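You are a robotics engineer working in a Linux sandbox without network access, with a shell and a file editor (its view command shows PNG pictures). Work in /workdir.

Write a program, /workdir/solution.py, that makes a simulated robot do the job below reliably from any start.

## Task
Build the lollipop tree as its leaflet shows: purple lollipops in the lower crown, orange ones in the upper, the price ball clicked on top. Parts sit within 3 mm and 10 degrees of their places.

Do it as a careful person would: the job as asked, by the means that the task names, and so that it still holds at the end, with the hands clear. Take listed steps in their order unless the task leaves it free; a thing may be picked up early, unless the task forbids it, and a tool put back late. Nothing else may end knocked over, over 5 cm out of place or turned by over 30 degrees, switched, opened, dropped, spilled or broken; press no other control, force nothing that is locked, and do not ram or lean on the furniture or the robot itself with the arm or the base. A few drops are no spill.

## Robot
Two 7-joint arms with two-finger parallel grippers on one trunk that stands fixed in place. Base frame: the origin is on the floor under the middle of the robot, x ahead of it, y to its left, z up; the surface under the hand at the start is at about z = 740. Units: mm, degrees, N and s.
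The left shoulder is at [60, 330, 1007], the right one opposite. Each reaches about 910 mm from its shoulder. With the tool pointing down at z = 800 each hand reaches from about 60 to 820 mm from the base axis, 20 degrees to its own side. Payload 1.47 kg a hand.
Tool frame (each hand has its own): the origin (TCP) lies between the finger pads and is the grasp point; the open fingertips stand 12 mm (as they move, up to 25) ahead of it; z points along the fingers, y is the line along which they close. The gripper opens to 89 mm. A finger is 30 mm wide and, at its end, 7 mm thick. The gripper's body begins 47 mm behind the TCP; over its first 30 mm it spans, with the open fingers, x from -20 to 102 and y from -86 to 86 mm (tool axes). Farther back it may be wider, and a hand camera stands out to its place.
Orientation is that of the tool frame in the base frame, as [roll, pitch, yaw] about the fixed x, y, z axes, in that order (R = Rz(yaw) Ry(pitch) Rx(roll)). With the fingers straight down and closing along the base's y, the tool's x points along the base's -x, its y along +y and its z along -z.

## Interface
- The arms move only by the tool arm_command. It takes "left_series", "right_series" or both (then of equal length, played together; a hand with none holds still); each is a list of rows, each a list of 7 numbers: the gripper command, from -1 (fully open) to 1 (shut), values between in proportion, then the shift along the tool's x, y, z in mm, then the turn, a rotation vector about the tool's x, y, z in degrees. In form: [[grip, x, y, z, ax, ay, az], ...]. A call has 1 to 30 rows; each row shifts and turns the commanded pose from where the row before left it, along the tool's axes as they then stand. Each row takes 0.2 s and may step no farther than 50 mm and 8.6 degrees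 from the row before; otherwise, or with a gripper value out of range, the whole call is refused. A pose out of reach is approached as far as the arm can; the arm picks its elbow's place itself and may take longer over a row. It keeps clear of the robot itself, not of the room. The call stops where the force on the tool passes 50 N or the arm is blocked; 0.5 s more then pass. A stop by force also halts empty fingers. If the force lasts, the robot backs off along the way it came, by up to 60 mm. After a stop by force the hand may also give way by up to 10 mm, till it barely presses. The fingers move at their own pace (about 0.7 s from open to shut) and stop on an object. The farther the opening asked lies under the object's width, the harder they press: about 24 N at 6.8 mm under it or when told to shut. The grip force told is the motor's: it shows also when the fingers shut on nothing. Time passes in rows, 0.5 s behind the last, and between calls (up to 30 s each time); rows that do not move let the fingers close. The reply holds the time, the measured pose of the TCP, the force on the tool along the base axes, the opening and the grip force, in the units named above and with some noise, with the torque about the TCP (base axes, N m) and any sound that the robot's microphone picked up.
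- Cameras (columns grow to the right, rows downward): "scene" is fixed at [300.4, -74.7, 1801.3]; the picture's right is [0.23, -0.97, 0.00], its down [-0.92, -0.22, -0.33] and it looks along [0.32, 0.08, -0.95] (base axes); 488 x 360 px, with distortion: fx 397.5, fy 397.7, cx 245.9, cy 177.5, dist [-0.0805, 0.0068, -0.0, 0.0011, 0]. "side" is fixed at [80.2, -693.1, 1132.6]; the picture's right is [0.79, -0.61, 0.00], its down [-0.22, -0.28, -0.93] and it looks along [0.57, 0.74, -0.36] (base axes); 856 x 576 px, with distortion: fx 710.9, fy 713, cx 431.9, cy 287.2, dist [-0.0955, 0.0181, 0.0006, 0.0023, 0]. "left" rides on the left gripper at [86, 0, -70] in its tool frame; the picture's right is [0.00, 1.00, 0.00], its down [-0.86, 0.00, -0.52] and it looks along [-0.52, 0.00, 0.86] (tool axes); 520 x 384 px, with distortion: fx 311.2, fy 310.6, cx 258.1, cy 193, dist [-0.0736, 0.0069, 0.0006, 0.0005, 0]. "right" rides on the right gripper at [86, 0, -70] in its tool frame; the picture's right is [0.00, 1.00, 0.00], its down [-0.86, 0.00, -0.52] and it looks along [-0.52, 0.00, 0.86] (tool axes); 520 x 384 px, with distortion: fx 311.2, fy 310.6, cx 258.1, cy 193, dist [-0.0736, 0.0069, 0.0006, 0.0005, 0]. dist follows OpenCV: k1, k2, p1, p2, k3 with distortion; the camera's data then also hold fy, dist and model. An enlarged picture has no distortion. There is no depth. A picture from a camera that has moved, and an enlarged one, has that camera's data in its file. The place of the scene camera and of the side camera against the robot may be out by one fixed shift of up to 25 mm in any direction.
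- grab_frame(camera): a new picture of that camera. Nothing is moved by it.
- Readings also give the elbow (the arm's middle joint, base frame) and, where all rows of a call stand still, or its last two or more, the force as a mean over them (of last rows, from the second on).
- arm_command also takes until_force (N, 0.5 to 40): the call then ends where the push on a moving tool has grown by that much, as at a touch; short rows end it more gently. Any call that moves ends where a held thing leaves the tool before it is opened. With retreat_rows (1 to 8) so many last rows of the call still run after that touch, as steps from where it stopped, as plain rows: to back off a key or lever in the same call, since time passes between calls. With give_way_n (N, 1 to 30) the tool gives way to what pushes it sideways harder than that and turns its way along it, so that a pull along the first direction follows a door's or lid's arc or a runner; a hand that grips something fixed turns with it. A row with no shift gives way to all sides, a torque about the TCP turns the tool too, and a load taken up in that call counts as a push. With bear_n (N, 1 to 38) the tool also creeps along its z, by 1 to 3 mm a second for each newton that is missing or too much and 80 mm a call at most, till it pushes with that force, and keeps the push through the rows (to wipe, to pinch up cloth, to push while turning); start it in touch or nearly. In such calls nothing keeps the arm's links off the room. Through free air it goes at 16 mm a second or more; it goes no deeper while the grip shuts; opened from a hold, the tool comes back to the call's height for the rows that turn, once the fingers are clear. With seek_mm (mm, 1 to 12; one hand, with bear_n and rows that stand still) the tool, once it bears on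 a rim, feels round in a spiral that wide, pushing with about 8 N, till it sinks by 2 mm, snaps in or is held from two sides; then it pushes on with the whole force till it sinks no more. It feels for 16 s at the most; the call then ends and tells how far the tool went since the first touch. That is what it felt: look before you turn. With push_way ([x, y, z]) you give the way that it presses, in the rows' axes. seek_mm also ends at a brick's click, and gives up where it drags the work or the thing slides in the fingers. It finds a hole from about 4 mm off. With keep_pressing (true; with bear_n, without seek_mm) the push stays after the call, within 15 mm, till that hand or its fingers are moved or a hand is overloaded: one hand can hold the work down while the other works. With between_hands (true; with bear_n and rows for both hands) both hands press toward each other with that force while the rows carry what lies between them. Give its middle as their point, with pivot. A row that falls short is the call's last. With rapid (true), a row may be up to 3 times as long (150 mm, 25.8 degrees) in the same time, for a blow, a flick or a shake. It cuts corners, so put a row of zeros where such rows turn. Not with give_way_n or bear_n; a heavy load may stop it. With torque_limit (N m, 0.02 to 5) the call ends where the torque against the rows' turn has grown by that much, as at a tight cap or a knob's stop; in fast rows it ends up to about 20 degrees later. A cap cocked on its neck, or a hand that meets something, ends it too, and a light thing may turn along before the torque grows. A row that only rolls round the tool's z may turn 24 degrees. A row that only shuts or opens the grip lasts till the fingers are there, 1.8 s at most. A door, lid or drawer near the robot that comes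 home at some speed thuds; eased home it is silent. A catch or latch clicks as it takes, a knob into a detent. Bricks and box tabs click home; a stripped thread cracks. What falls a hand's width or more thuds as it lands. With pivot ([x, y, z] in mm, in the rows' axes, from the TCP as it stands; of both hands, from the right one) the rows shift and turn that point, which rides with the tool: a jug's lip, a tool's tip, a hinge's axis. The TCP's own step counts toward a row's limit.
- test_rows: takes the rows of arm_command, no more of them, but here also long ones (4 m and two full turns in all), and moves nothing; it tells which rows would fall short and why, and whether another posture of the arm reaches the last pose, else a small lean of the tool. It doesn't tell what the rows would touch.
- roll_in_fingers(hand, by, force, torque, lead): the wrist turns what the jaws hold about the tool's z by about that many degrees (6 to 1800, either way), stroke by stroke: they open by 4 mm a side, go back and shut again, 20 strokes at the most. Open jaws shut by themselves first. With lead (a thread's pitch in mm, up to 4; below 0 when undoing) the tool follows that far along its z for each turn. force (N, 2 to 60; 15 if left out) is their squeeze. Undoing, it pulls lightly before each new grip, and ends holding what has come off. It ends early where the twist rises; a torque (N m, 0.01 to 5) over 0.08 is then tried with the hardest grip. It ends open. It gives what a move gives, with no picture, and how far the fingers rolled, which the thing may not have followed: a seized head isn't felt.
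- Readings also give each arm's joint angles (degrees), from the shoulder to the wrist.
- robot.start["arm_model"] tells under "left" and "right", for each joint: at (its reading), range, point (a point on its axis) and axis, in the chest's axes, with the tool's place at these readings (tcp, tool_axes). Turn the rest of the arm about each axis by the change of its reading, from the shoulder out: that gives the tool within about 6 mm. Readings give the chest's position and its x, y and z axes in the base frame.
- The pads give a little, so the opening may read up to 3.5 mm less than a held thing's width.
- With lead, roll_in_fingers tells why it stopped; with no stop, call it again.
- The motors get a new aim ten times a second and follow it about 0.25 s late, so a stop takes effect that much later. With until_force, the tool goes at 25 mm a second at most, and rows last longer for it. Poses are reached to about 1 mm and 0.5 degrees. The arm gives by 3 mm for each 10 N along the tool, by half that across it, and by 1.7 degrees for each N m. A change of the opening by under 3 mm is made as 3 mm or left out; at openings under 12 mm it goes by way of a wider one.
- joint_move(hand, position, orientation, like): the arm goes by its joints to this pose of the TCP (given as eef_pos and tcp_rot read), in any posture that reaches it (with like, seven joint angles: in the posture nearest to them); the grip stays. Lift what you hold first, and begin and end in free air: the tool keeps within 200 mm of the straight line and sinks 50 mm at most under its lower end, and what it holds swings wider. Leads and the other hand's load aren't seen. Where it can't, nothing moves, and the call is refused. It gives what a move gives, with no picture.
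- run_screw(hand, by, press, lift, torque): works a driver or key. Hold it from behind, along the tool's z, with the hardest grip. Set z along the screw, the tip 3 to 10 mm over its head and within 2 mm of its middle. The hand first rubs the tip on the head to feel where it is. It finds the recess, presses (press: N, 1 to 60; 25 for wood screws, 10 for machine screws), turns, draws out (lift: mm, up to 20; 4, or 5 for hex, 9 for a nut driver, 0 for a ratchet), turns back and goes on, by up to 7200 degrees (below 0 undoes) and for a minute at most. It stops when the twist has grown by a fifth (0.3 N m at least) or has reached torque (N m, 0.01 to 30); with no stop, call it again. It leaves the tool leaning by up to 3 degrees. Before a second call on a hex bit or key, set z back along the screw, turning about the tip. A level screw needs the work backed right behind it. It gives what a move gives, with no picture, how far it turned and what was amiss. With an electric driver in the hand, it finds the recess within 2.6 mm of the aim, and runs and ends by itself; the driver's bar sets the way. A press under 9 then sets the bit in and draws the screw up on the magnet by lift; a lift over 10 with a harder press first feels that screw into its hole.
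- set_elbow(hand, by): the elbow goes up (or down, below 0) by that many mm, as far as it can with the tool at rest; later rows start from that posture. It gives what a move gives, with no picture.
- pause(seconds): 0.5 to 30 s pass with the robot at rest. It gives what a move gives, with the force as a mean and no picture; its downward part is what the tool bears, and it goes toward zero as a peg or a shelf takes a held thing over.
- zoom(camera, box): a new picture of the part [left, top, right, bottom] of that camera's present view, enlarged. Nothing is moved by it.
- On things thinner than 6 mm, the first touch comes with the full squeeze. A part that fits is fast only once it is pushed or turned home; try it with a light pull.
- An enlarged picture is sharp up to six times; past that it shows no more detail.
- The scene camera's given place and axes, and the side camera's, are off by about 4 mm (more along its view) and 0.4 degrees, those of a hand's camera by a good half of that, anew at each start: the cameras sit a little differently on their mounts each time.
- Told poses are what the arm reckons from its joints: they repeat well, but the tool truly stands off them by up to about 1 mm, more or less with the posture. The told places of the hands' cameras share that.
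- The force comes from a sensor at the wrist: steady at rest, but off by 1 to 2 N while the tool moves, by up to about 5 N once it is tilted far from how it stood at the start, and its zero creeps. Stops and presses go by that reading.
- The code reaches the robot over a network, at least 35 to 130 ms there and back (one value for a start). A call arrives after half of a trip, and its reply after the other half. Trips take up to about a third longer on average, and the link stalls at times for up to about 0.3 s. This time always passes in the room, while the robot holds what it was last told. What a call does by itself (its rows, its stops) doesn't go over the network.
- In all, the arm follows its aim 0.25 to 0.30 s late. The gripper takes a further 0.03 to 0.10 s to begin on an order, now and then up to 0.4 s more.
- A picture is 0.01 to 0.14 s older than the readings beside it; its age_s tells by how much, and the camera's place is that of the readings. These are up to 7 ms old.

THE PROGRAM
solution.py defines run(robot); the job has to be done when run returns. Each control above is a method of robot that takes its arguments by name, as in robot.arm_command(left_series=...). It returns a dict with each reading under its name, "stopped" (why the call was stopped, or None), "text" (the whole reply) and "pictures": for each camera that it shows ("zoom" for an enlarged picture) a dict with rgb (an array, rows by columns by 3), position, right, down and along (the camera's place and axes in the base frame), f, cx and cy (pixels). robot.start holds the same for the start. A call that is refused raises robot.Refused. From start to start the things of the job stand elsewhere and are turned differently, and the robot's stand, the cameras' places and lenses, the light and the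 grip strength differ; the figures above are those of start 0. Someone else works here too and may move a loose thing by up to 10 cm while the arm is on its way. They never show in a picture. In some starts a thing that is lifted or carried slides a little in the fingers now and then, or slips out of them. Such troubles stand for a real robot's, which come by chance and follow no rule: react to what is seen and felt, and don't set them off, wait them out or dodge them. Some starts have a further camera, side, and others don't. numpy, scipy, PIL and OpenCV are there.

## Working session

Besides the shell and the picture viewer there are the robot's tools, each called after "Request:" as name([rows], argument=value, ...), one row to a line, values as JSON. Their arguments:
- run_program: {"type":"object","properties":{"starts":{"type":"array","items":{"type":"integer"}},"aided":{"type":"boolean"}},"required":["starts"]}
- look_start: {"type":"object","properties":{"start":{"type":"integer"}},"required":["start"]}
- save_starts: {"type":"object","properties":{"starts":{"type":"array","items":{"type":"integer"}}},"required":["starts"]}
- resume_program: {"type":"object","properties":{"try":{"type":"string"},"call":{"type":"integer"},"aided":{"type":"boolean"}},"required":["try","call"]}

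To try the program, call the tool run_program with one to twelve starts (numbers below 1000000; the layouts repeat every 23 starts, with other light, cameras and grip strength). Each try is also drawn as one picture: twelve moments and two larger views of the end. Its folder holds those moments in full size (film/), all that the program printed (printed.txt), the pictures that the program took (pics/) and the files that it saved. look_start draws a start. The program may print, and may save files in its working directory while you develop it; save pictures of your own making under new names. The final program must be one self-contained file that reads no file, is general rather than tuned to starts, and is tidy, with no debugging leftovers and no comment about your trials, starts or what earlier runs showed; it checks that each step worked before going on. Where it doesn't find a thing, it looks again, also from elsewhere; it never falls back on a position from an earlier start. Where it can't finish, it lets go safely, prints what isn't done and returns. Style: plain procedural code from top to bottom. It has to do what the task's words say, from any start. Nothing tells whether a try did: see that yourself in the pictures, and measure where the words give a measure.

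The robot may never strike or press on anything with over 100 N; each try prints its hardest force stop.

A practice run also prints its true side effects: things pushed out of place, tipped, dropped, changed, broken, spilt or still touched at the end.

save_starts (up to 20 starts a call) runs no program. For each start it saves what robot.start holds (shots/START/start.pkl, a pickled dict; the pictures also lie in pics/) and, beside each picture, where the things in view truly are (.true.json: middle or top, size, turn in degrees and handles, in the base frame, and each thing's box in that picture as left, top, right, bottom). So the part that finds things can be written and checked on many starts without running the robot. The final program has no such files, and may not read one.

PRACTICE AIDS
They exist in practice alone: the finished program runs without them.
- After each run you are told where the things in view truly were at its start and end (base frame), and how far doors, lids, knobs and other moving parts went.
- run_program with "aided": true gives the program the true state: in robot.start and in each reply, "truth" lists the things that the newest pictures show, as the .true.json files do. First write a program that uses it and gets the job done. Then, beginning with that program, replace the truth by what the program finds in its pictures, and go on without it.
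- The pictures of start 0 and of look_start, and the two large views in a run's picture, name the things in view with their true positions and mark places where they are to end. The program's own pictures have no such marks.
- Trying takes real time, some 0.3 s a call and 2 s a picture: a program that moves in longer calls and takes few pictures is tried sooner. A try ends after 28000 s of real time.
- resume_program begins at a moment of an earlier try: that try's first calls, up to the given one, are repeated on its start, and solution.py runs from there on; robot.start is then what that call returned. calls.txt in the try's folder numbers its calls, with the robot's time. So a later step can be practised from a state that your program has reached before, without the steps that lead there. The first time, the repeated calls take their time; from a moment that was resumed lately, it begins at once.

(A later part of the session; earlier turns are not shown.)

```bash
cd /workdir && sed -n 1,560p solution.py
```

```text
"""Builds the lollipop tree: wide crown, spacer, narrow crown, price ball, purple and orange lollipops.

The hand cameras find the room and the parts, whose outlines are fitted to the pictures. Each part
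is gripped so that the same hold also reaches its seat; where no such hold exists, it is first laid
down somewhere handier. It is measured again in the fingers, put in by feel and checked by sight.
Units are mm, degrees and N; poses are 4 x 4 matrices in the base frame.
"""
import cv2
import numpy as np
from numpy.linalg import inv
from scipy import ndimage
from scipy.spatial.transform import Rotation

UP = np.array([0.0, 0.0, 1.0])
TABLE, TABLE_DEPTH = 740.0, 800.0
MAP_STEP = 3.0
MAP_X, MAP_Y = np.arange(-30, 1150, MAP_STEP), np.arange(-850, 850, MAP_STEP)
ROBOT_COLUMNS = [(60, 330, 870, 65), (60, -330, 870, 65), (-95, 0, 1800, 45)]
FULL_OPENING = 89.0
CAMERA_PLACE, CAMERA_PITCH = [85.5, 0.0, -70.5], 31.1

LEAFLET_LEAN, LEAFLET_LENGTH = 28.0, 315.0
BASE_TOP, POST_FOOT, POST_SHOULDER, POST_TOP = 10.0, 20.0, 135.0, 154.0
HUB_HEIGHT, SPACER_HEIGHT = 42.0, 30.0
HEAD_RADIUS, STICK_LENGTH, TUBE_DEPTH = 12.5, 82.8, 25.7
BALL_RADIUS, NECK_LENGTH = 17.85, 30.15
# The first tube's azimuth from a corner of the bore, its mouth's radius and height, and its lean.
TUBES = {"wide crown": (36.0, 45.1, 28.25, 35.0), "narrow crown": (0.0, 30.0, 31.4, 20.0)}
# How far a crown can turn on the post, to either side.
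CROWN_PLAY = 7.0
# Where the origin of each part sits on the post, over the stand's foot.
SEAT_HEIGHT = {"wide crown": POST_FOOT, "spacer": POST_FOOT + HUB_HEIGHT,
               "narrow crown": POST_FOOT + HUB_HEIGHT + SPACER_HEIGHT, "price ball": 172.0}
CROWN_OF = {"purple lollipop": "wide crown", "orange lollipop": "narrow crown"}
ROUND = list(CROWN_OF) + ["price ball"]
STEPS = list(SEAT_HEIGHT) + ["purple lollipop"] * 5 + ["orange lollipop"] * 5
# The gap at which a part is lined up with its seat, and how much wider than it the fingers let go.
ENTRY_GAP, RELEASE_GAP = 6.0, 12.0
# How far a part on the tree, or in the fingers, may be off its known pose: three shifts and three turns.
SEATED_SPREAD, HELD_SPREAD = [2, 2, 0.7, 0.3, 0.3, 3], [2, 0.7, 2, 1.5, 1.5, 1.5]
WORST_COST = 22.0

# The table's colour under white light; then each tone's hue, hue width and range of saturation.
TABLE_COLOUR = np.array([1.0, 0.97, 0.8])
HUES = {"orange": (31, 10, 0.64, 2), "yellow": (47, 9, 0.56, 2), "red": (2, 13, 0.48, 2),
        "purple": (295, 32, 0.3, 2), "blue": (215, 25, 0.33, 2), "wood": (30, 10, 0.33, 0.64)}


# ---------------------------------------------------------------- geometry

def unit(v):
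    v = np.asarray(v, float)
    return v / np.maximum(np.linalg.norm(v, axis=-1, keepdims=True), 1e-12)


def length(v):
    return np.linalg.norm(v, axis=-1)


def wrap(angle, period=360.0):
    return (angle + period / 2) % period - period / 2


def shift(x, y, z):
    """Poses (4 x 4) that only translate; the arguments may be arrays."""
    p = np.stack(np.broadcast_arrays(x, y, z), -1)
    pose = np.tile(np.eye(4), p.shape[:-1] + (1, 1))
    pose[..., :3, 3] = p
    return pose


def turn(axis, degrees):
    """Poses that only turn, about "x", "y" or "z"; the angle may be an array."""
    angle = np.radians(degrees)
    i, j = {"x": (1, 2), "y": (2, 0), "z": (0, 1)}[axis]
    pose = np.tile(np.eye(4), np.shape(angle) + (1, 1))
    pose[..., i, i] = pose[..., j, j] = np.cos(angle)
    pose[..., j, i] = np.sin(angle)
    pose[..., i, j] = -np.sin(angle)
    return pose


def frame(origin, z, x=None):
    """The pose at origin with that z axis and an x axis as near to x as can be."""
    z = unit(z)
    if x is None:
        x = np.where(np.abs(z[..., 2:]) > 0.9, [1.0, 0.0, 0.0], UP)
    y = unit(np.cross(z, x))
    pose = np.tile(np.eye(4), y.shape[:-1] + (1, 1))
    pose[..., :3, 0], pose[..., :3, 1], pose[..., :3, 2], pose[..., :3, 3] = np.cross(y, z), y, z, origin
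    return pose


def small_move(six):
    """The pose for a shift (mm) and a rotation vector (degrees)."""
    pose = shift(*six[:3])
    pose[:3, :3] = Rotation.from_rotvec(six[3:], degrees=True).as_matrix()
    return pose


def place(pose, points):
    """Points (n x 3) given in a frame, or in each of many frames, in the parent's axes."""
    return np.asarray(points, float) @ np.swapaxes(pose[..., :3, :3], -1, -2) + pose[..., None, :3, 3]


def spot(pose, x, y, z):
    return pose[..., :3, :3] @ np.array([x, y, z], float) + pose[..., :3, 3]


def angle_between(a, b):
    return np.degrees(np.arccos(np.clip(np.sum(unit(a) * unit(b), -1), -1, 1)))


def grid(*ranges):
    """All combinations of the ranges' values, as one flat array for each range."""
    return [g.ravel() for g in np.meshgrid(*[np.asarray(r, float) for r in ranges], indexing="ij")]


# ---------------------------------------------------------------- kinematics

def arm_links(start, hand):
    """An arm's link vectors at zero joint angles, where its axes lie along z and y in turn."""
    model = start["arm_model"][hand]
    carried, points, signs = np.eye(4), [], []
    for point, axis, angle in zip(model["point"], model["axis"], model["at"]):
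        points.append(spot(carried, *point))
        signs.append(np.sign(np.sum(carried[:3, :3] @ axis)))
        back = small_move(np.r_[0, 0, 0, -angle * unit(axis)])
        carried = carried @ shift(*point) @ back @ inv(shift(*point))
    flat = np.array([1.0, 0.0, 1.0])
    return {"shoulder": points[0] + start["chest position"],
            "upper": (points[3] - points[0]) * flat,
            "fore": (points[5] - points[3]) * flat,
            "hand": (spot(carried, *model["tcp"]) - points[5]) * flat,
            "signs": np.array(signs), "range": np.array(model["range"], float)}


def link_poses(arm, joints):
    """The frames of the elbow (before and after its joint), the wrist and the tool."""
    a = np.moveaxis(np.asarray(joints) * arm["signs"], -1, 0)
    upper = shift(*arm["shoulder"]) @ turn("z", a[0]) @ turn("y", a[1]) @ turn("z", a[2]) @ shift(*arm["upper"])
    fore = upper @ turn("y", a[3])
    wrist = fore @ shift(*arm["fore"]) @ turn("z", a[4]) @ turn("y", a[5])
    return upper, fore, wrist, wrist @ shift(*arm["hand"]) @ turn("z", a[6] + 180)


def postures(arm, tools):
    """Joint angles that reach the tool poses: (which pose, angles, awkwardness) for each found.

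    The last joint is sampled; the other six follow in closed form.
    """
    def slope(x, z):
        return np.degrees(np.arctan2(x, z))

    upper, fore, hand = arm["upper"], arm["fore"], arm["hand"]
    which, a7 = grid(range(len(tools)), np.arange(-168, 169, 3))
    which = which.astype(int)
    sx, sy, sz = spot(inv(tools), *arm["shoulder"])[which].T
    c7, s7 = np.cos(np.radians(a7)), np.sin(np.radians(a7))
    reach = np.stack([c7 * sx - s7 * sy, s7 * sx + c7 * sy, -sz], -1) - hand
    stretch = (length(reach) ** 2 - upper @ upper - fore @ fore) / (2 * length(upper) * length(fore))
    a4 = slope(*upper[::2]) - slope(*fore[::2]) + np.degrees(np.arccos(np.clip(stretch, -1, 1)))
    bend = np.radians(slope(*upper[::2]) - a4)
    vx, vz = fore[0] + length(upper) * np.sin(bend), fore[2] + length(upper) * np.cos(bend)
    good = (stretch < 0.96) & (stretch > -0.85) & (np.abs(reach[:, 1]) < 0.97 * np.abs(vx))
    which, a7, a4, vx, vz, reach = (np.concatenate([v[good]] * 2) for v in (which, a7, a4, vx, vz, reach))
    a5 = np.degrees(np.arcsin(-reach[:, 1] / vx))
    a5[good.sum():] = wrap(180 - a5[good.sum():])
    a6 = wrap(slope(vx * np.cos(np.radians(a5)), vz) - slope(reach[:, 0], reach[:, 2]))
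    good = (np.abs(a5) < 135) & (a6 > 8) & (a6 < 160)
    which, a4, a5, a6, a7 = (v[good] for v in (which, a4, a5, a6, a7))
    wrist = tools[which] @ turn("z", -a7 - 180) @ shift(*-hand)
    elbow = wrist @ turn("y", -a6) @ turn("z", -a5) @ shift(*-fore) @ turn("y", -a4)
    a1, a3 = slope(elbow[:, 1, 2], elbow[:, 0, 2]), slope(elbow[:, 2, 1], -elbow[:, 2, 0])
    a2 = np.degrees(np.arccos(np.clip(elbow[:, 2, 2], -1, 1)))
    flip = np.abs(a1) + np.abs(a3) > 180
    a1, a2, a3 = wrap(a1 + 180 * flip), np.where(flip, -a2, a2), wrap(a3 + 180 * flip)
    joints = np.stack([a1, a2, a3, a4, a5, a6, a7], -1) * arm["signs"]
    spare = np.minimum(joints - arm["range"][:, 0], arm["range"][:, 1] - joints).min(-1, initial=180)
    swivel = angle_between(elbow[:, :3, 1], np.cross(UP, wrist[:, :3, 3] - arm["shoulder"]))
    awkward = ((swivel / 45) ** 2 + (a5 / 110) ** 2 + (np.maximum(22 - spare, 0) / 14) ** 2
               + (np.maximum(62 - a4, 0) / 18) ** 2 + (np.maximum(a6 - 130, 0) / 20) ** 2)
    good = (spare > 6) & (swivel < 85)
    return which[good], joints[good], awkward[good]


# ---------------------------------------------------------------- solids
# A solid is (pose, half sizes, rounding, is it round): a rounded box or a cylinder about z.

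def box(pose, half, rounding=0.0):
    return pose, np.asarray(half, float) - rounding, rounding, False


def sphere(centre, radius):
    return box(shift(*centre), [radius] * 3, radius)


def rod(a, b, radius):
    a, b = np.asarray(a, float), np.asarray(b, float)
    return frame((a + b) / 2, b - a), np.array([radius, radius, length(b - a) / 2]), 0.0, True


def bar(a, b, half_x, half_y):
    a, b = np.asarray(a, float), np.asarray(b, float)
    return box(frame((a + b) / 2, b - a, [1.0, 0, 0]), [half_x, half_y, length(b - a) / 2 + half_y])


def moved(pose, solids):
    return [(pose @ solid[0],) + solid[1:] for solid in solids]


def distance_to(solid, points):
    pose, half, rounding, is_round = solid
    local = np.abs((points - pose[:3, 3]) @ pose[:3, :3])
    if is_round:
        over = [np.hypot(local[..., 0], local[..., 1]) - half[0], local[..., 2] - half[2]]
    else:
        over = [local[..., k] - half[k] for k in range(3)]
    return np.sqrt(sum(np.maximum(o, 0) ** 2 for o in over)) + np.minimum(np.maximum.reduce(over), 0) - rounding


def gaps(solids, centres, radii, enough=45.0):
    """The gap between each sphere and the nearest solid, cut off at `enough`."""
    flat = centres.reshape(-1, 3)
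    radii = np.broadcast_to(radii, centres.shape[:-1]).ravel()
    gap = np.full(len(flat), enough)
    low = flat[:, 2] - radii - enough
    for solid in solids:
        middle, extent = solid[0][:3, 3], np.abs(solid[0][:3, :3]) @ solid[1] + solid[2]
        near = np.flatnonzero(low < middle[2] + extent[2])
        for k in (1, 0):
            near = near[np.abs(flat[near, k] - middle[k]) < extent[k] + enough + radii[near]]
        if len(near):
            gap[near] = np.minimum(gap[near], distance_to(solid, flat[near]) - radii[near])
    return gap.reshape(centres.shape[:-1])


def hidden(eye, points, solids, margin):
    """Which points have a solid, grown by margin, between them and the eye."""
    rays, far = unit(points - eye), length(points - eye)
    covered = np.zeros(len(points), bool)
    for solid in solids:
        size, middle = length(solid[1]) + solid[2] + abs(margin), solid[0][:3, 3] - eye
        along = rays @ middle
        near = np.flatnonzero(~covered & (middle @ middle - along ** 2 < size ** 2))
        if len(near):
            steps = np.clip(along[near, None] + np.linspace(-size, size, 17), 0, far[near, None])
            covered[near] = distance_to(solid, eye + steps[..., None] * rays[near, None]).min(1) < margin
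    return covered


def tip_reach(opening):
    """How far the fingertips stand ahead of the TCP: the fingers swing on 55 mm links."""
    return np.sqrt(55.0 ** 2 - (opening / 2 - 9.0) ** 2) - 30.0


def finger_joints(opening):
    """The linkage of the finger on the tool's +y side: knuckle, inner root, outer corner, outer root."""
    corner = [0, np.interp(opening, [0, 25, 89], [46, 57, 80]), np.interp(opening, [0, 25, 89], [-42, -46, -66])]
    return np.array([[0, opening / 2 + 11, tip_reach(opening) - 46], [0, 20, -76], corner, [0, 38, -85]])


def finger_solids(opening):
    tip, solids = tip_reach(opening), []
    for side in (1, -1):
        knuckle, inner, corner, outer = finger_joints(opening) * [1, side, 1]
        solids += [box(shift(0, side * (opening / 2 + 3.5), tip - 19.5), [16, 3.5, 19.5]),
                   box(shift(0, side * (opening / 2 + 9.5), tip - 25), [8, 3.5, 17]),
                   bar(knuckle, inner, 14.5, 7), bar(knuckle, corner, 10, 8), bar(corner, outer, 7, 8)]
    return solids + [box(shift(0, 0, -75), [27, 51, 28], 5)]


# ---------------------------------------------------------------- shapes of the things
# A thing's z axis points up when it is built in. Its shape holds: the tone, middle and radius of its
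# blob in a picture, outlines (convex bodies by their corners, with a tone), marks (points, the tone
# that they show and its weight), solids and rests (its poses on the table); for a part also spheres
# round it and grips (the frame at the top of a body that can be gripped, its width and its length).

def turned(profile, sides=36):
    """The corners of a body turned about z from (radius, height) pairs."""
    angles = np.arange(sides) * 2 * np.pi / sides
    return np.concatenate([np.c_[r * np.cos(angles), r * np.sin(angles), np.full(sides, z)] for r, z in profile])


def beads(a, b, radius, count):
    """A row of spheres (x, y, z, radius) from a to b."""
    return np.c_[np.linspace(a, b, count), np.full(count, radius)]


def tube_frames(kind):
    """The frames at a crown's five mouths, with z pointing out of the tube."""
    azimuth, radius, height, lean = TUBES[kind]
    return turn("z", azimuth + 72 * np.arange(5)) @ shift(radius, 0, height) @ turn("y", lean)


def rest_poses(corners, downs):
    """The poses in which a body lies on the table with each of these directions of its own down."""
    poses = inv(frame([0, 0, 0], -unit(downs)))
    return shift(0, 0, TABLE - place(poses, corners)[..., 2].min(-1)) @ poses


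def crown_shape(kind, tone):
    tubes = tube_frames(kind)
    bodies = [turned([(15, 0), (15, HUB_HEIGHT)])] + [place(t, turned([(6, 0), (6, -29.4)], 20)) for t in tubes]
    corners = np.concatenate(bodies)
    between = turn("z", TUBES[kind][0] + 36) @ turn("y", -np.arange(0, 181.0))
    downs = spot(between, 0, 0, -1)
    height = ((corners - [0, 0, 19]) @ downs.T).max(0)
    stable = np.flatnonzero(height == ndimage.minimum_filter1d(height, 25))
    spheres = np.concatenate([beads([0, 0, 9], [0, 0, 33], 16, 3)]
                             + [beads(spot(t, 0, 0, -26), spot(t, 0, 0, -3), 7, 4) for t in tubes])
    return {"tone": tone, "outlines": [(body, tone) for body in bodies], "middle": [0, 0, 21], "radius": 26,
            "solids": [rod([0, 0, 0], HUB_HEIGHT * UP, 15)] + [rod(t[:3, 3], spot(t, 0, 0, -29.4), 6) for t in tubes],
            "rests": rest_poses(corners, downs[stable]), "spheres": spheres,
            "marks": [(np.concatenate([b[::3] * 0.85 + b.mean(0) * 0.15 for b in bodies]), tone, 1)],
            "grips": [(shift(0, 0, HUB_HEIGHT), 30.0, HUB_HEIGHT), (tubes[0], 12.0, 29.4)]}


def spacer_shape():
    body = turned([(12.5, 0), (12.5, SPACER_HEIGHT)])
    corners = turned([(9.8, SPACER_HEIGHT)], 5)
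    return {"tone": "contrast", "middle": [0, 0, 15], "radius": 14,
            "solids": [rod([0, 0, 0], [0, 0, SPACER_HEIGHT], 12.5)],
            "outlines": [(body, None)], "bore": [turned([(8.6, z)], 5) for z in (1.5, SPACER_HEIGHT - 1.5)],
            "rests": rest_poses(body, [[0, 0, -1], [1, 0, 0]]), "spheres": beads([0, 0, 8], [0, 0, 22], 14, 2),
            "marks": [(turned([(11.5, 29), (11.5, 15), (11.5, 2)], 12), "pale", 1),
                      (turned([(11.5, SPACER_HEIGHT)], 15), "light", 0.5),
                      (corners, "light", -0.2), (corners * [-1, 1, 1], "light", 0.2)],
            "grips": [(shift(0, 0, SPACER_HEIGHT), 25.0, SPACER_HEIGHT)]}


def ball_shape():
    latitudes = np.radians(np.linspace(-90, 90, 21))
    body = turned(BALL_RADIUS * np.c_[np.cos(latitudes), np.sin(latitudes)], 44)
    neck = turned([(9.55, -14), (9.55, -NECK_LENGTH)])
    return {"tone": "red", "middle": [0, 0, 0], "radius": 18,
            "marks": [(turned([(7, 16), (13, 12), (15.5, 8), (15.5, -8), (12, -13)], 12), "red", 1),
                      (turned([(17.3, 4), (17.3, -4)], 12), "pale", 0.4),
                      (turned([(8, -21), (8, -28)], 8), "red", 0.5)],
            "outlines": [(body, None), (neck, "red"), (turned([(16.95, 6.2)]), None), (turned([(16.95, -6.2)]), None)],
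            "solids": [sphere([0, 0, 0], BALL_RADIUS), rod([0, 0, -10], [0, 0, -NECK_LENGTH], 9.55)],
            "rests": rest_poses(np.r_[body, neck], [[0, 0, -1], [1, 0, -0.07]]),
            "spheres": np.array([[0, 0, 0, BALL_RADIUS], [0, 0, -22, 11]]), "grips": [(np.eye(4), 35.0, 0)]}


def lollipop_shape(tone):
    latitudes = np.radians(np.linspace(0, 90, 9))
    cap = np.c_[HEAD_RADIUS * np.cos(latitudes), 3.6 + 8.6 * np.sin(latitudes)]
    head = turned(np.r_[cap, cap * [1, -1]], 40)
    stick = turned([(2, -21), (2, 0.5 - STICK_LENGTH), (1.4, -STICK_LENGTH)], 12)
    along = np.linspace(-29, 1.5 - STICK_LENGTH, 9)
    on, off = (np.transpose(grid([0], [-side, side], along)) for side in (1.0, 3.6))
    off = np.r_[off, np.transpose(grid([0], [0], -STICK_LENGTH - np.arange(1.5, 10, 3)))]
    return {"tone": tone, "middle": [0, 0, 0], "radius": HEAD_RADIUS, "outlines": [(head, tone), (stick, "pale")],
            "marks": [(0.85 * head[::23], tone, 1), (turned([(1.5, -15), (1.5, -21)], 4), tone, 0.5),
                      (on, "light", 0.7), (off, "light", -0.7), (on, "pale", 0.6), (off, "pale", -0.6)],
            "solids": [sphere([0, 0, 0], HEAD_RADIUS + 0.3), rod([0, 0, -10], [0, 0, -24.5], 4.5),
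                       rod([0, 0, -24], [0, 0, -STICK_LENGTH], 2)],
            "rests": rest_poses(np.r_[head, stick], [[1, 0, -0.13]]),
            "spheres": np.r_[[[0, 0, 0, 12.7]], beads([0, 0, -16], [0, 0, 2 - STICK_LENGTH], 2.5, 14)],
            "grips": [(np.eye(4), 2 * HEAD_RADIUS, 0), (shift(0, 0, -25), 4.0, 55)]}


def stand_shape():
    post = turned([(8.05, POST_FOOT), (8.05, POST_SHOULDER), (5.7, 141.7)], 5)
    pin = turned([(4, 141.7), (4, POST_TOP - 0.8), (3.2, POST_TOP)], 20)
    corners = turned([(7.3, POST_SHOULDER)], 5)
    return {"tone": "black", "middle": [0, 0, 8], "radius": 66, "rests": [shift(0, 0, TABLE)],
            "marks": [(turned([(63, 8)], 30), "black", 1), (turned([(70, 4)], 30), "black", -1),
                      (corners, "light", 0.1), (corners * [-1, 1, 1], "light", -0.1)],
            "outlines": [(turned([(66, 0), (66, 7.8)], 90), "grey"), (post, None), (pin, None)],
            "solids": [rod(low * UP, high * UP, radius) for low, high, radius in
                       ((0, 8, 66), (0, BASE_TOP, 63), (0, 16, 30), (0, 70, 6.5), (70, POST_SHOULDER, 6.5),
                        (POST_SHOULDER, POST_TOP, 4))]}


def rack_shape():
    corners = np.transpose(grid([-130, 130], [-25, 25], [0, 32]))
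    return {"middle": [0, 0, 16], "outlines": [(corners, "wood")], "solids": [box(shift(0, 0, 16), [130, 25, 16])]}


SHAPES = {"stand": stand_shape(), "rack": rack_shape(), "spacer": spacer_shape(), "price ball": ball_shape(),
          "wide crown": crown_shape("wide crown", "yellow"), "narrow crown": crown_shape("narrow crown", "blue"),
          "purple lollipop": lollipop_shape("purple"), "orange lollipop": lollipop_shape("orange")}

# Spheres round the hand (without its fingers), the upper arm, the forearm and the wrist.
HAND_SPHERES = np.concatenate([
    beads([0, -32, -71], [0, 32, -71], 28, 3), beads([0, -25, -100], [0, 25, -100], 34, 2),
    beads([0, -14, -135], [0, 14, -135], 40, 2), beads([-44, 0, -108], [-44, 0, -93], 22, 2),
    beads([42, 0, -117], [76, 0, -97], 10, 4), [[92, 0, -81, 20]]])
ARM_SPHERES = [np.r_[[[-40, 0, -140, 80]], beads([0, -55, 0], [0, 55, 0], 67, 3)],
               np.concatenate([beads([x, -y, z], [x, y, z], radius, 2) for x, y, z, radius in
                               ((-55, 42, 80, 64), (-78, 10, 170, 52), (-78, 30, 255, 54), (-78, 38, 342, 60))]),
               np.array([[-70, 0, -10, 52], [-76, 0, 35, 46], [-76, 0, 75, 44]])]


def finger_spheres(opening):
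    tip, face = tip_reach(opening), opening / 2
    knuckle, inner, corner, outer = finger_joints(opening)
    across = np.array([8.0, 0, 0])
    spheres = np.concatenate(
        [beads([-12, face + 3.5, z], [12, face + 3.5, z], 3.5, 5) for z in tip - np.array([3.5, 9, 15, 22, 29, 36])]
        + [beads([-14.5, face + y, tip - 0.5], [14.5, face + y, tip - 0.5], 0.5, 2) for y in (0.5, 6.5)]
        + [beads([x, face + 8.5, tip - 13], [x, face + 8.5, tip - 36], 4.7, 4) for x in (-3.5, 3.5)]
        + [beads(knuckle + x, (knuckle + inner) / 2 + x, 8.5, 3) for x in (across, -across)]
        + [beads(knuckle, corner, 10, 4)[1:], beads(corner, outer, 10, 4)[1:3]])
    return np.r_[spheres, spheres * [1, -1, 1, 1]]


def moved_spheres(pose, spheres):
    return np.c_[place(pose, spheres[:, :3]), spheres[:, 3]]


def solids_of(things):
    return [solid for thing in things for solid in moved(thing["pose"], SHAPES[thing["kind"]]["solids"])]


def corners_of(kind, pose):
    return place(pose, np.concatenate([corners for corners, _ in SHAPES[kind]["outlines"]]))


def middle_of(thing):
    return spot(thing["pose"], *SHAPES[thing["kind"]]["middle"])


# ---------------------------------------------------------------- pictures

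def ramp(value, start, end):
    return np.clip((value - start) / (end - start), 0, 1)


def tone_of(colours, tone):
    """How much each white-balanced colour (the table's red is 1) belongs to the tone, from 0 to 1."""
    colours = np.asarray(colours, np.float32)
    hsv = cv2.cvtColor(colours.reshape(1, -1, 3) + np.float32(0.02), cv2.COLOR_RGB2HSV).reshape(colours.shape)
    hue, saturation, value = hsv[..., 0], hsv[..., 1], hsv[..., 2]
    if tone in HUES:
        middle, width, least, most = HUES[tone]
        return (ramp(np.abs(wrap(hue - middle)), width * 1.2, width * 0.8) * ramp(value, 0.07, 0.14)
                * ramp(saturation, least - 0.07, least + 0.07) * ramp(saturation, most + 0.04, most - 0.04))
    blueness = (colours[..., 2] + 0.02) / (colours[..., :2].mean(-1) + 0.02)
    grey = ramp(blueness, 0.85, 0.93) * ramp(saturation, 0.4, 0.3)
    return {"grey": grey, "black": grey * ramp(value, 0.85, 0.6), "light": np.minimum(colours[..., 2], 1.5),
            "pale": ramp(blueness, 0.76, 1.02) * ramp(saturation, 0.35, 0.25),
            "dull": ramp(saturation, 0.5, 0.38)}[tone]


def make_view(arm, picture):
    told = np.eye(4)
    told[:3] = np.c_[picture["right"], picture["down"], picture["along"], picture["position"]]
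    focal = picture["f"]
    image = (picture["rgb"] / arm["table colour"] * TABLE_COLOUR).astype(np.float32)
    return {"arm": arm, "told": told, "camera": told @ arm["mount"], "image": cv2.GaussianBlur(image, (0, 0), 0.7),
            "lens": np.array([[focal, 0, picture["cx"]], [0, picture.get("fy", focal), picture["cy"]], [0, 0, 1]]),
            "distortion": np.array(picture.get("dist", np.zeros(5)), float),
            "fingers": moved(arm["tool"], finger_solids(arm["opening"]))}


def camera_in_tool():
    return shift(*CAMERA_PLACE) @ turn("y", -CAMERA_PITCH) @ turn("z", 90)


def look(cell, arm, points=None, border=8.0):
    """A picture from the hand's camera: whole, or enlarged to the points and a border (mm) round them."""
    robot, hand = cell["robot"], arm["name"]
    if points is not None:
        whole = dict(make_view(arm, robot.start["pictures"][hand]), camera=arm["tool"] @ camera_in_tool())
        size = np.array(whole["image"].shape[1::-1])
        pixels = np.clip(project(whole, points), 0, size)
        pad = border * whole["lens"][0, 0] / length(points - whole["camera"][:3, 3]).mean()
        share = max(np.max((np.ptp(pixels, axis=0) + 2 * pad) / size), 1 / 6)
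        if share < 0.85:
            corner = np.clip((pixels.min(0) + pixels.max(0) - share * size) / 2, 0, (1 - share) * size)
            reply = robot.zoom(camera=hand, box=[int(v) for v in np.r_[corner, corner + share * size]])
            return make_view(arm, reply["pictures"]["zoom"])
    return make_view(arm, robot.grab_frame(camera=hand)["pictures"][hand])


def project(view, points):
    local = (np.asarray(points, float) - view["camera"][:3, 3]) @ view["camera"][:3, :3]
    depth = np.maximum(local[..., 2], 1e-3)
    x, y = np.clip(local[..., 0] / depth, -1.6, 1.6), np.clip(local[..., 1] / depth, -1.6, 1.6)
    k1, k2, p1, p2, k3 = view["distortion"]
    r2 = x * x + y * y
    radial = 1 + r2 * (k1 + r2 * (k2 + r2 * k3))
    x, y = x * radial + 2 * p1 * x * y + p2 * (r2 + 2 * x * x), y * radial + p1 * (r2 + 2 * y * y) + 2 * p2 * x * y
    lens = view["lens"]
    return np.stack([lens[0, 2] + lens[0, 0] * x, lens[1, 2] + lens[1, 1] * y], -1)


def in_picture(view, points, border=2):
    pixels = project(view, points)
    return np.all((pixels >= border) & (pixels <= np.array(view["image"].shape[1::-1]) - 1 - border), -1)


def sample(view, points, image=None):
    """The picture's values where the points show."""
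    image = view["image"] if image is None else image
    pixels = project(view, points).astype(np.float32).reshape(-1, 2)
    count = len(pixels)
    pixels = np.concatenate([pixels, np.zeros((512 - count % 512, 2), np.float32)]).reshape(-1, 512, 2)
    values = cv2.remap(image, pixels, None, cv2.INTER_LINEAR, borderMode=cv2.BORDER_REPLICATE)
    return values.reshape((-1,) + image.shape[2:])[:count].reshape(np.shape(points)[:-1] + image.shape[2:])


def outline(view, corners, spacing):
    """Points along a convex body's outline as the view sees it, and the outward normals there."""
    eye = view["camera"][:3, 3]
    local = place(inv(frame(eye, corners.mean(0) - eye)), corners)
    flat = local[:, :2] / np.maximum(local[:, 2:], 1) * local[:, 2].mean()
    hull = cv2.convexHull(flat.astype(np.float32), clockwise=False, returnPoints=False)[:, 0]
    hull = np.append(hull, hull[0])
    run = np.r_[0, np.cumsum(length(np.diff(flat[hull], axis=0)) + 1e-9)]
    at = np.arange(spacing / 2, run[-1], spacing)
    side = np.searchsorted(run, at) - 1
    share = ((at - run[side]) / np.diff(run)[side])[:, None]
    first, second = corners[hull[side]], corners[hull[side + 1]]
    points = first + share * (second - first)
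    return points, unit(np.cross(second - first, points - eye))


def edge_offsets(view, points, normals, tone, reach, rim):
    """How far outward along each normal the picture's edge lies (mm), and how clear it is (0 to 1).

    The tone has to show inside the edge, but may be washed out over the width of the rim.
    """
    pixel = length(points - view["camera"][:3, 3]) / view["lens"][0, 0]
    step = np.maximum(reach / 15, 0.8 * pixel)
    distance = step[:, None] * np.arange(-19, 20)
    lines = points[:, None] + distance[..., None] * normals[:, None]
    colours, distance = sample(view, lines), distance[:, 4:-4]
    light = (colours - 0.55 * colours.mean(-1, keepdims=True)) / (colours.mean((1, 2), keepdims=True) + 0.1)
    change = length(light[:, 4:-2] - light[:, 2:-4])
    peak = (change[:, 1:-1] >= change[:, :-2]) & (change[:, 1:-1] > change[:, 2:])
    peak &= np.abs(distance) < np.maximum(reach, 6.5 * pixel)[:, None]
    clear = peak * ramp(change[:, 1:-1], 0.015, 0.06) * (0.5 + 0.5 * ramp(change[:, 1:-1], 0.04, 0.3))
    if tone:
        toned = tone_of(colours, tone)
        inside, outside = toned[:, 1:-7], toned[:, 7:-1]
        deeper = sample(view, lines[:, 4:-4] - rim * normals[:, None])
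        if tone == "pale":
            no_shadow = ramp(inside - outside, -0.3, 0) + ramp(inside, 0.4, 0.7) + (points[:, 2:] > TABLE + 40)
            clear *= np.minimum(no_shadow, 1) * tone_of(deeper, "dull")
        else:
            clear *= ramp(np.maximum(inside, tone_of(deeper, tone)) - outside, 0, 1) * ramp(change[:, 1:-1], 0, 0.2)
    best = np.argmax(clear / (1 + (distance / np.maximum(reach, 2 * pixel)[:, None]) ** 2), 1)
    rows = np.arange(len(points))
    before, top, after = (change[rows, best + k] for k in range(3))
    between = np.clip((after - before) / np.maximum(2 * (2 * top - before - after), 1e-6), -0.5, 0.5)
    return distance[rows, best] + between * step, clear[rows, best], pixel


# ---------------------------------------------------------------- fitting shapes to pictures

def edges_of(view, kind, pose, reach, blockers):
    """The points of a thing's outline that show: place, normal, the edge's offset, clearness, pixel size."""
    eye, own, found = view["camera"][:3, 3], moved(pose, SHAPES[kind]["solids"]), []
    for corners, tone in SHAPES[kind]["outlines"]:
        size = np.sort(np.ptp(corners, axis=0))[1]
        points, normals = outline(view, place(pose, corners), 0.8 + size / 25)
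```

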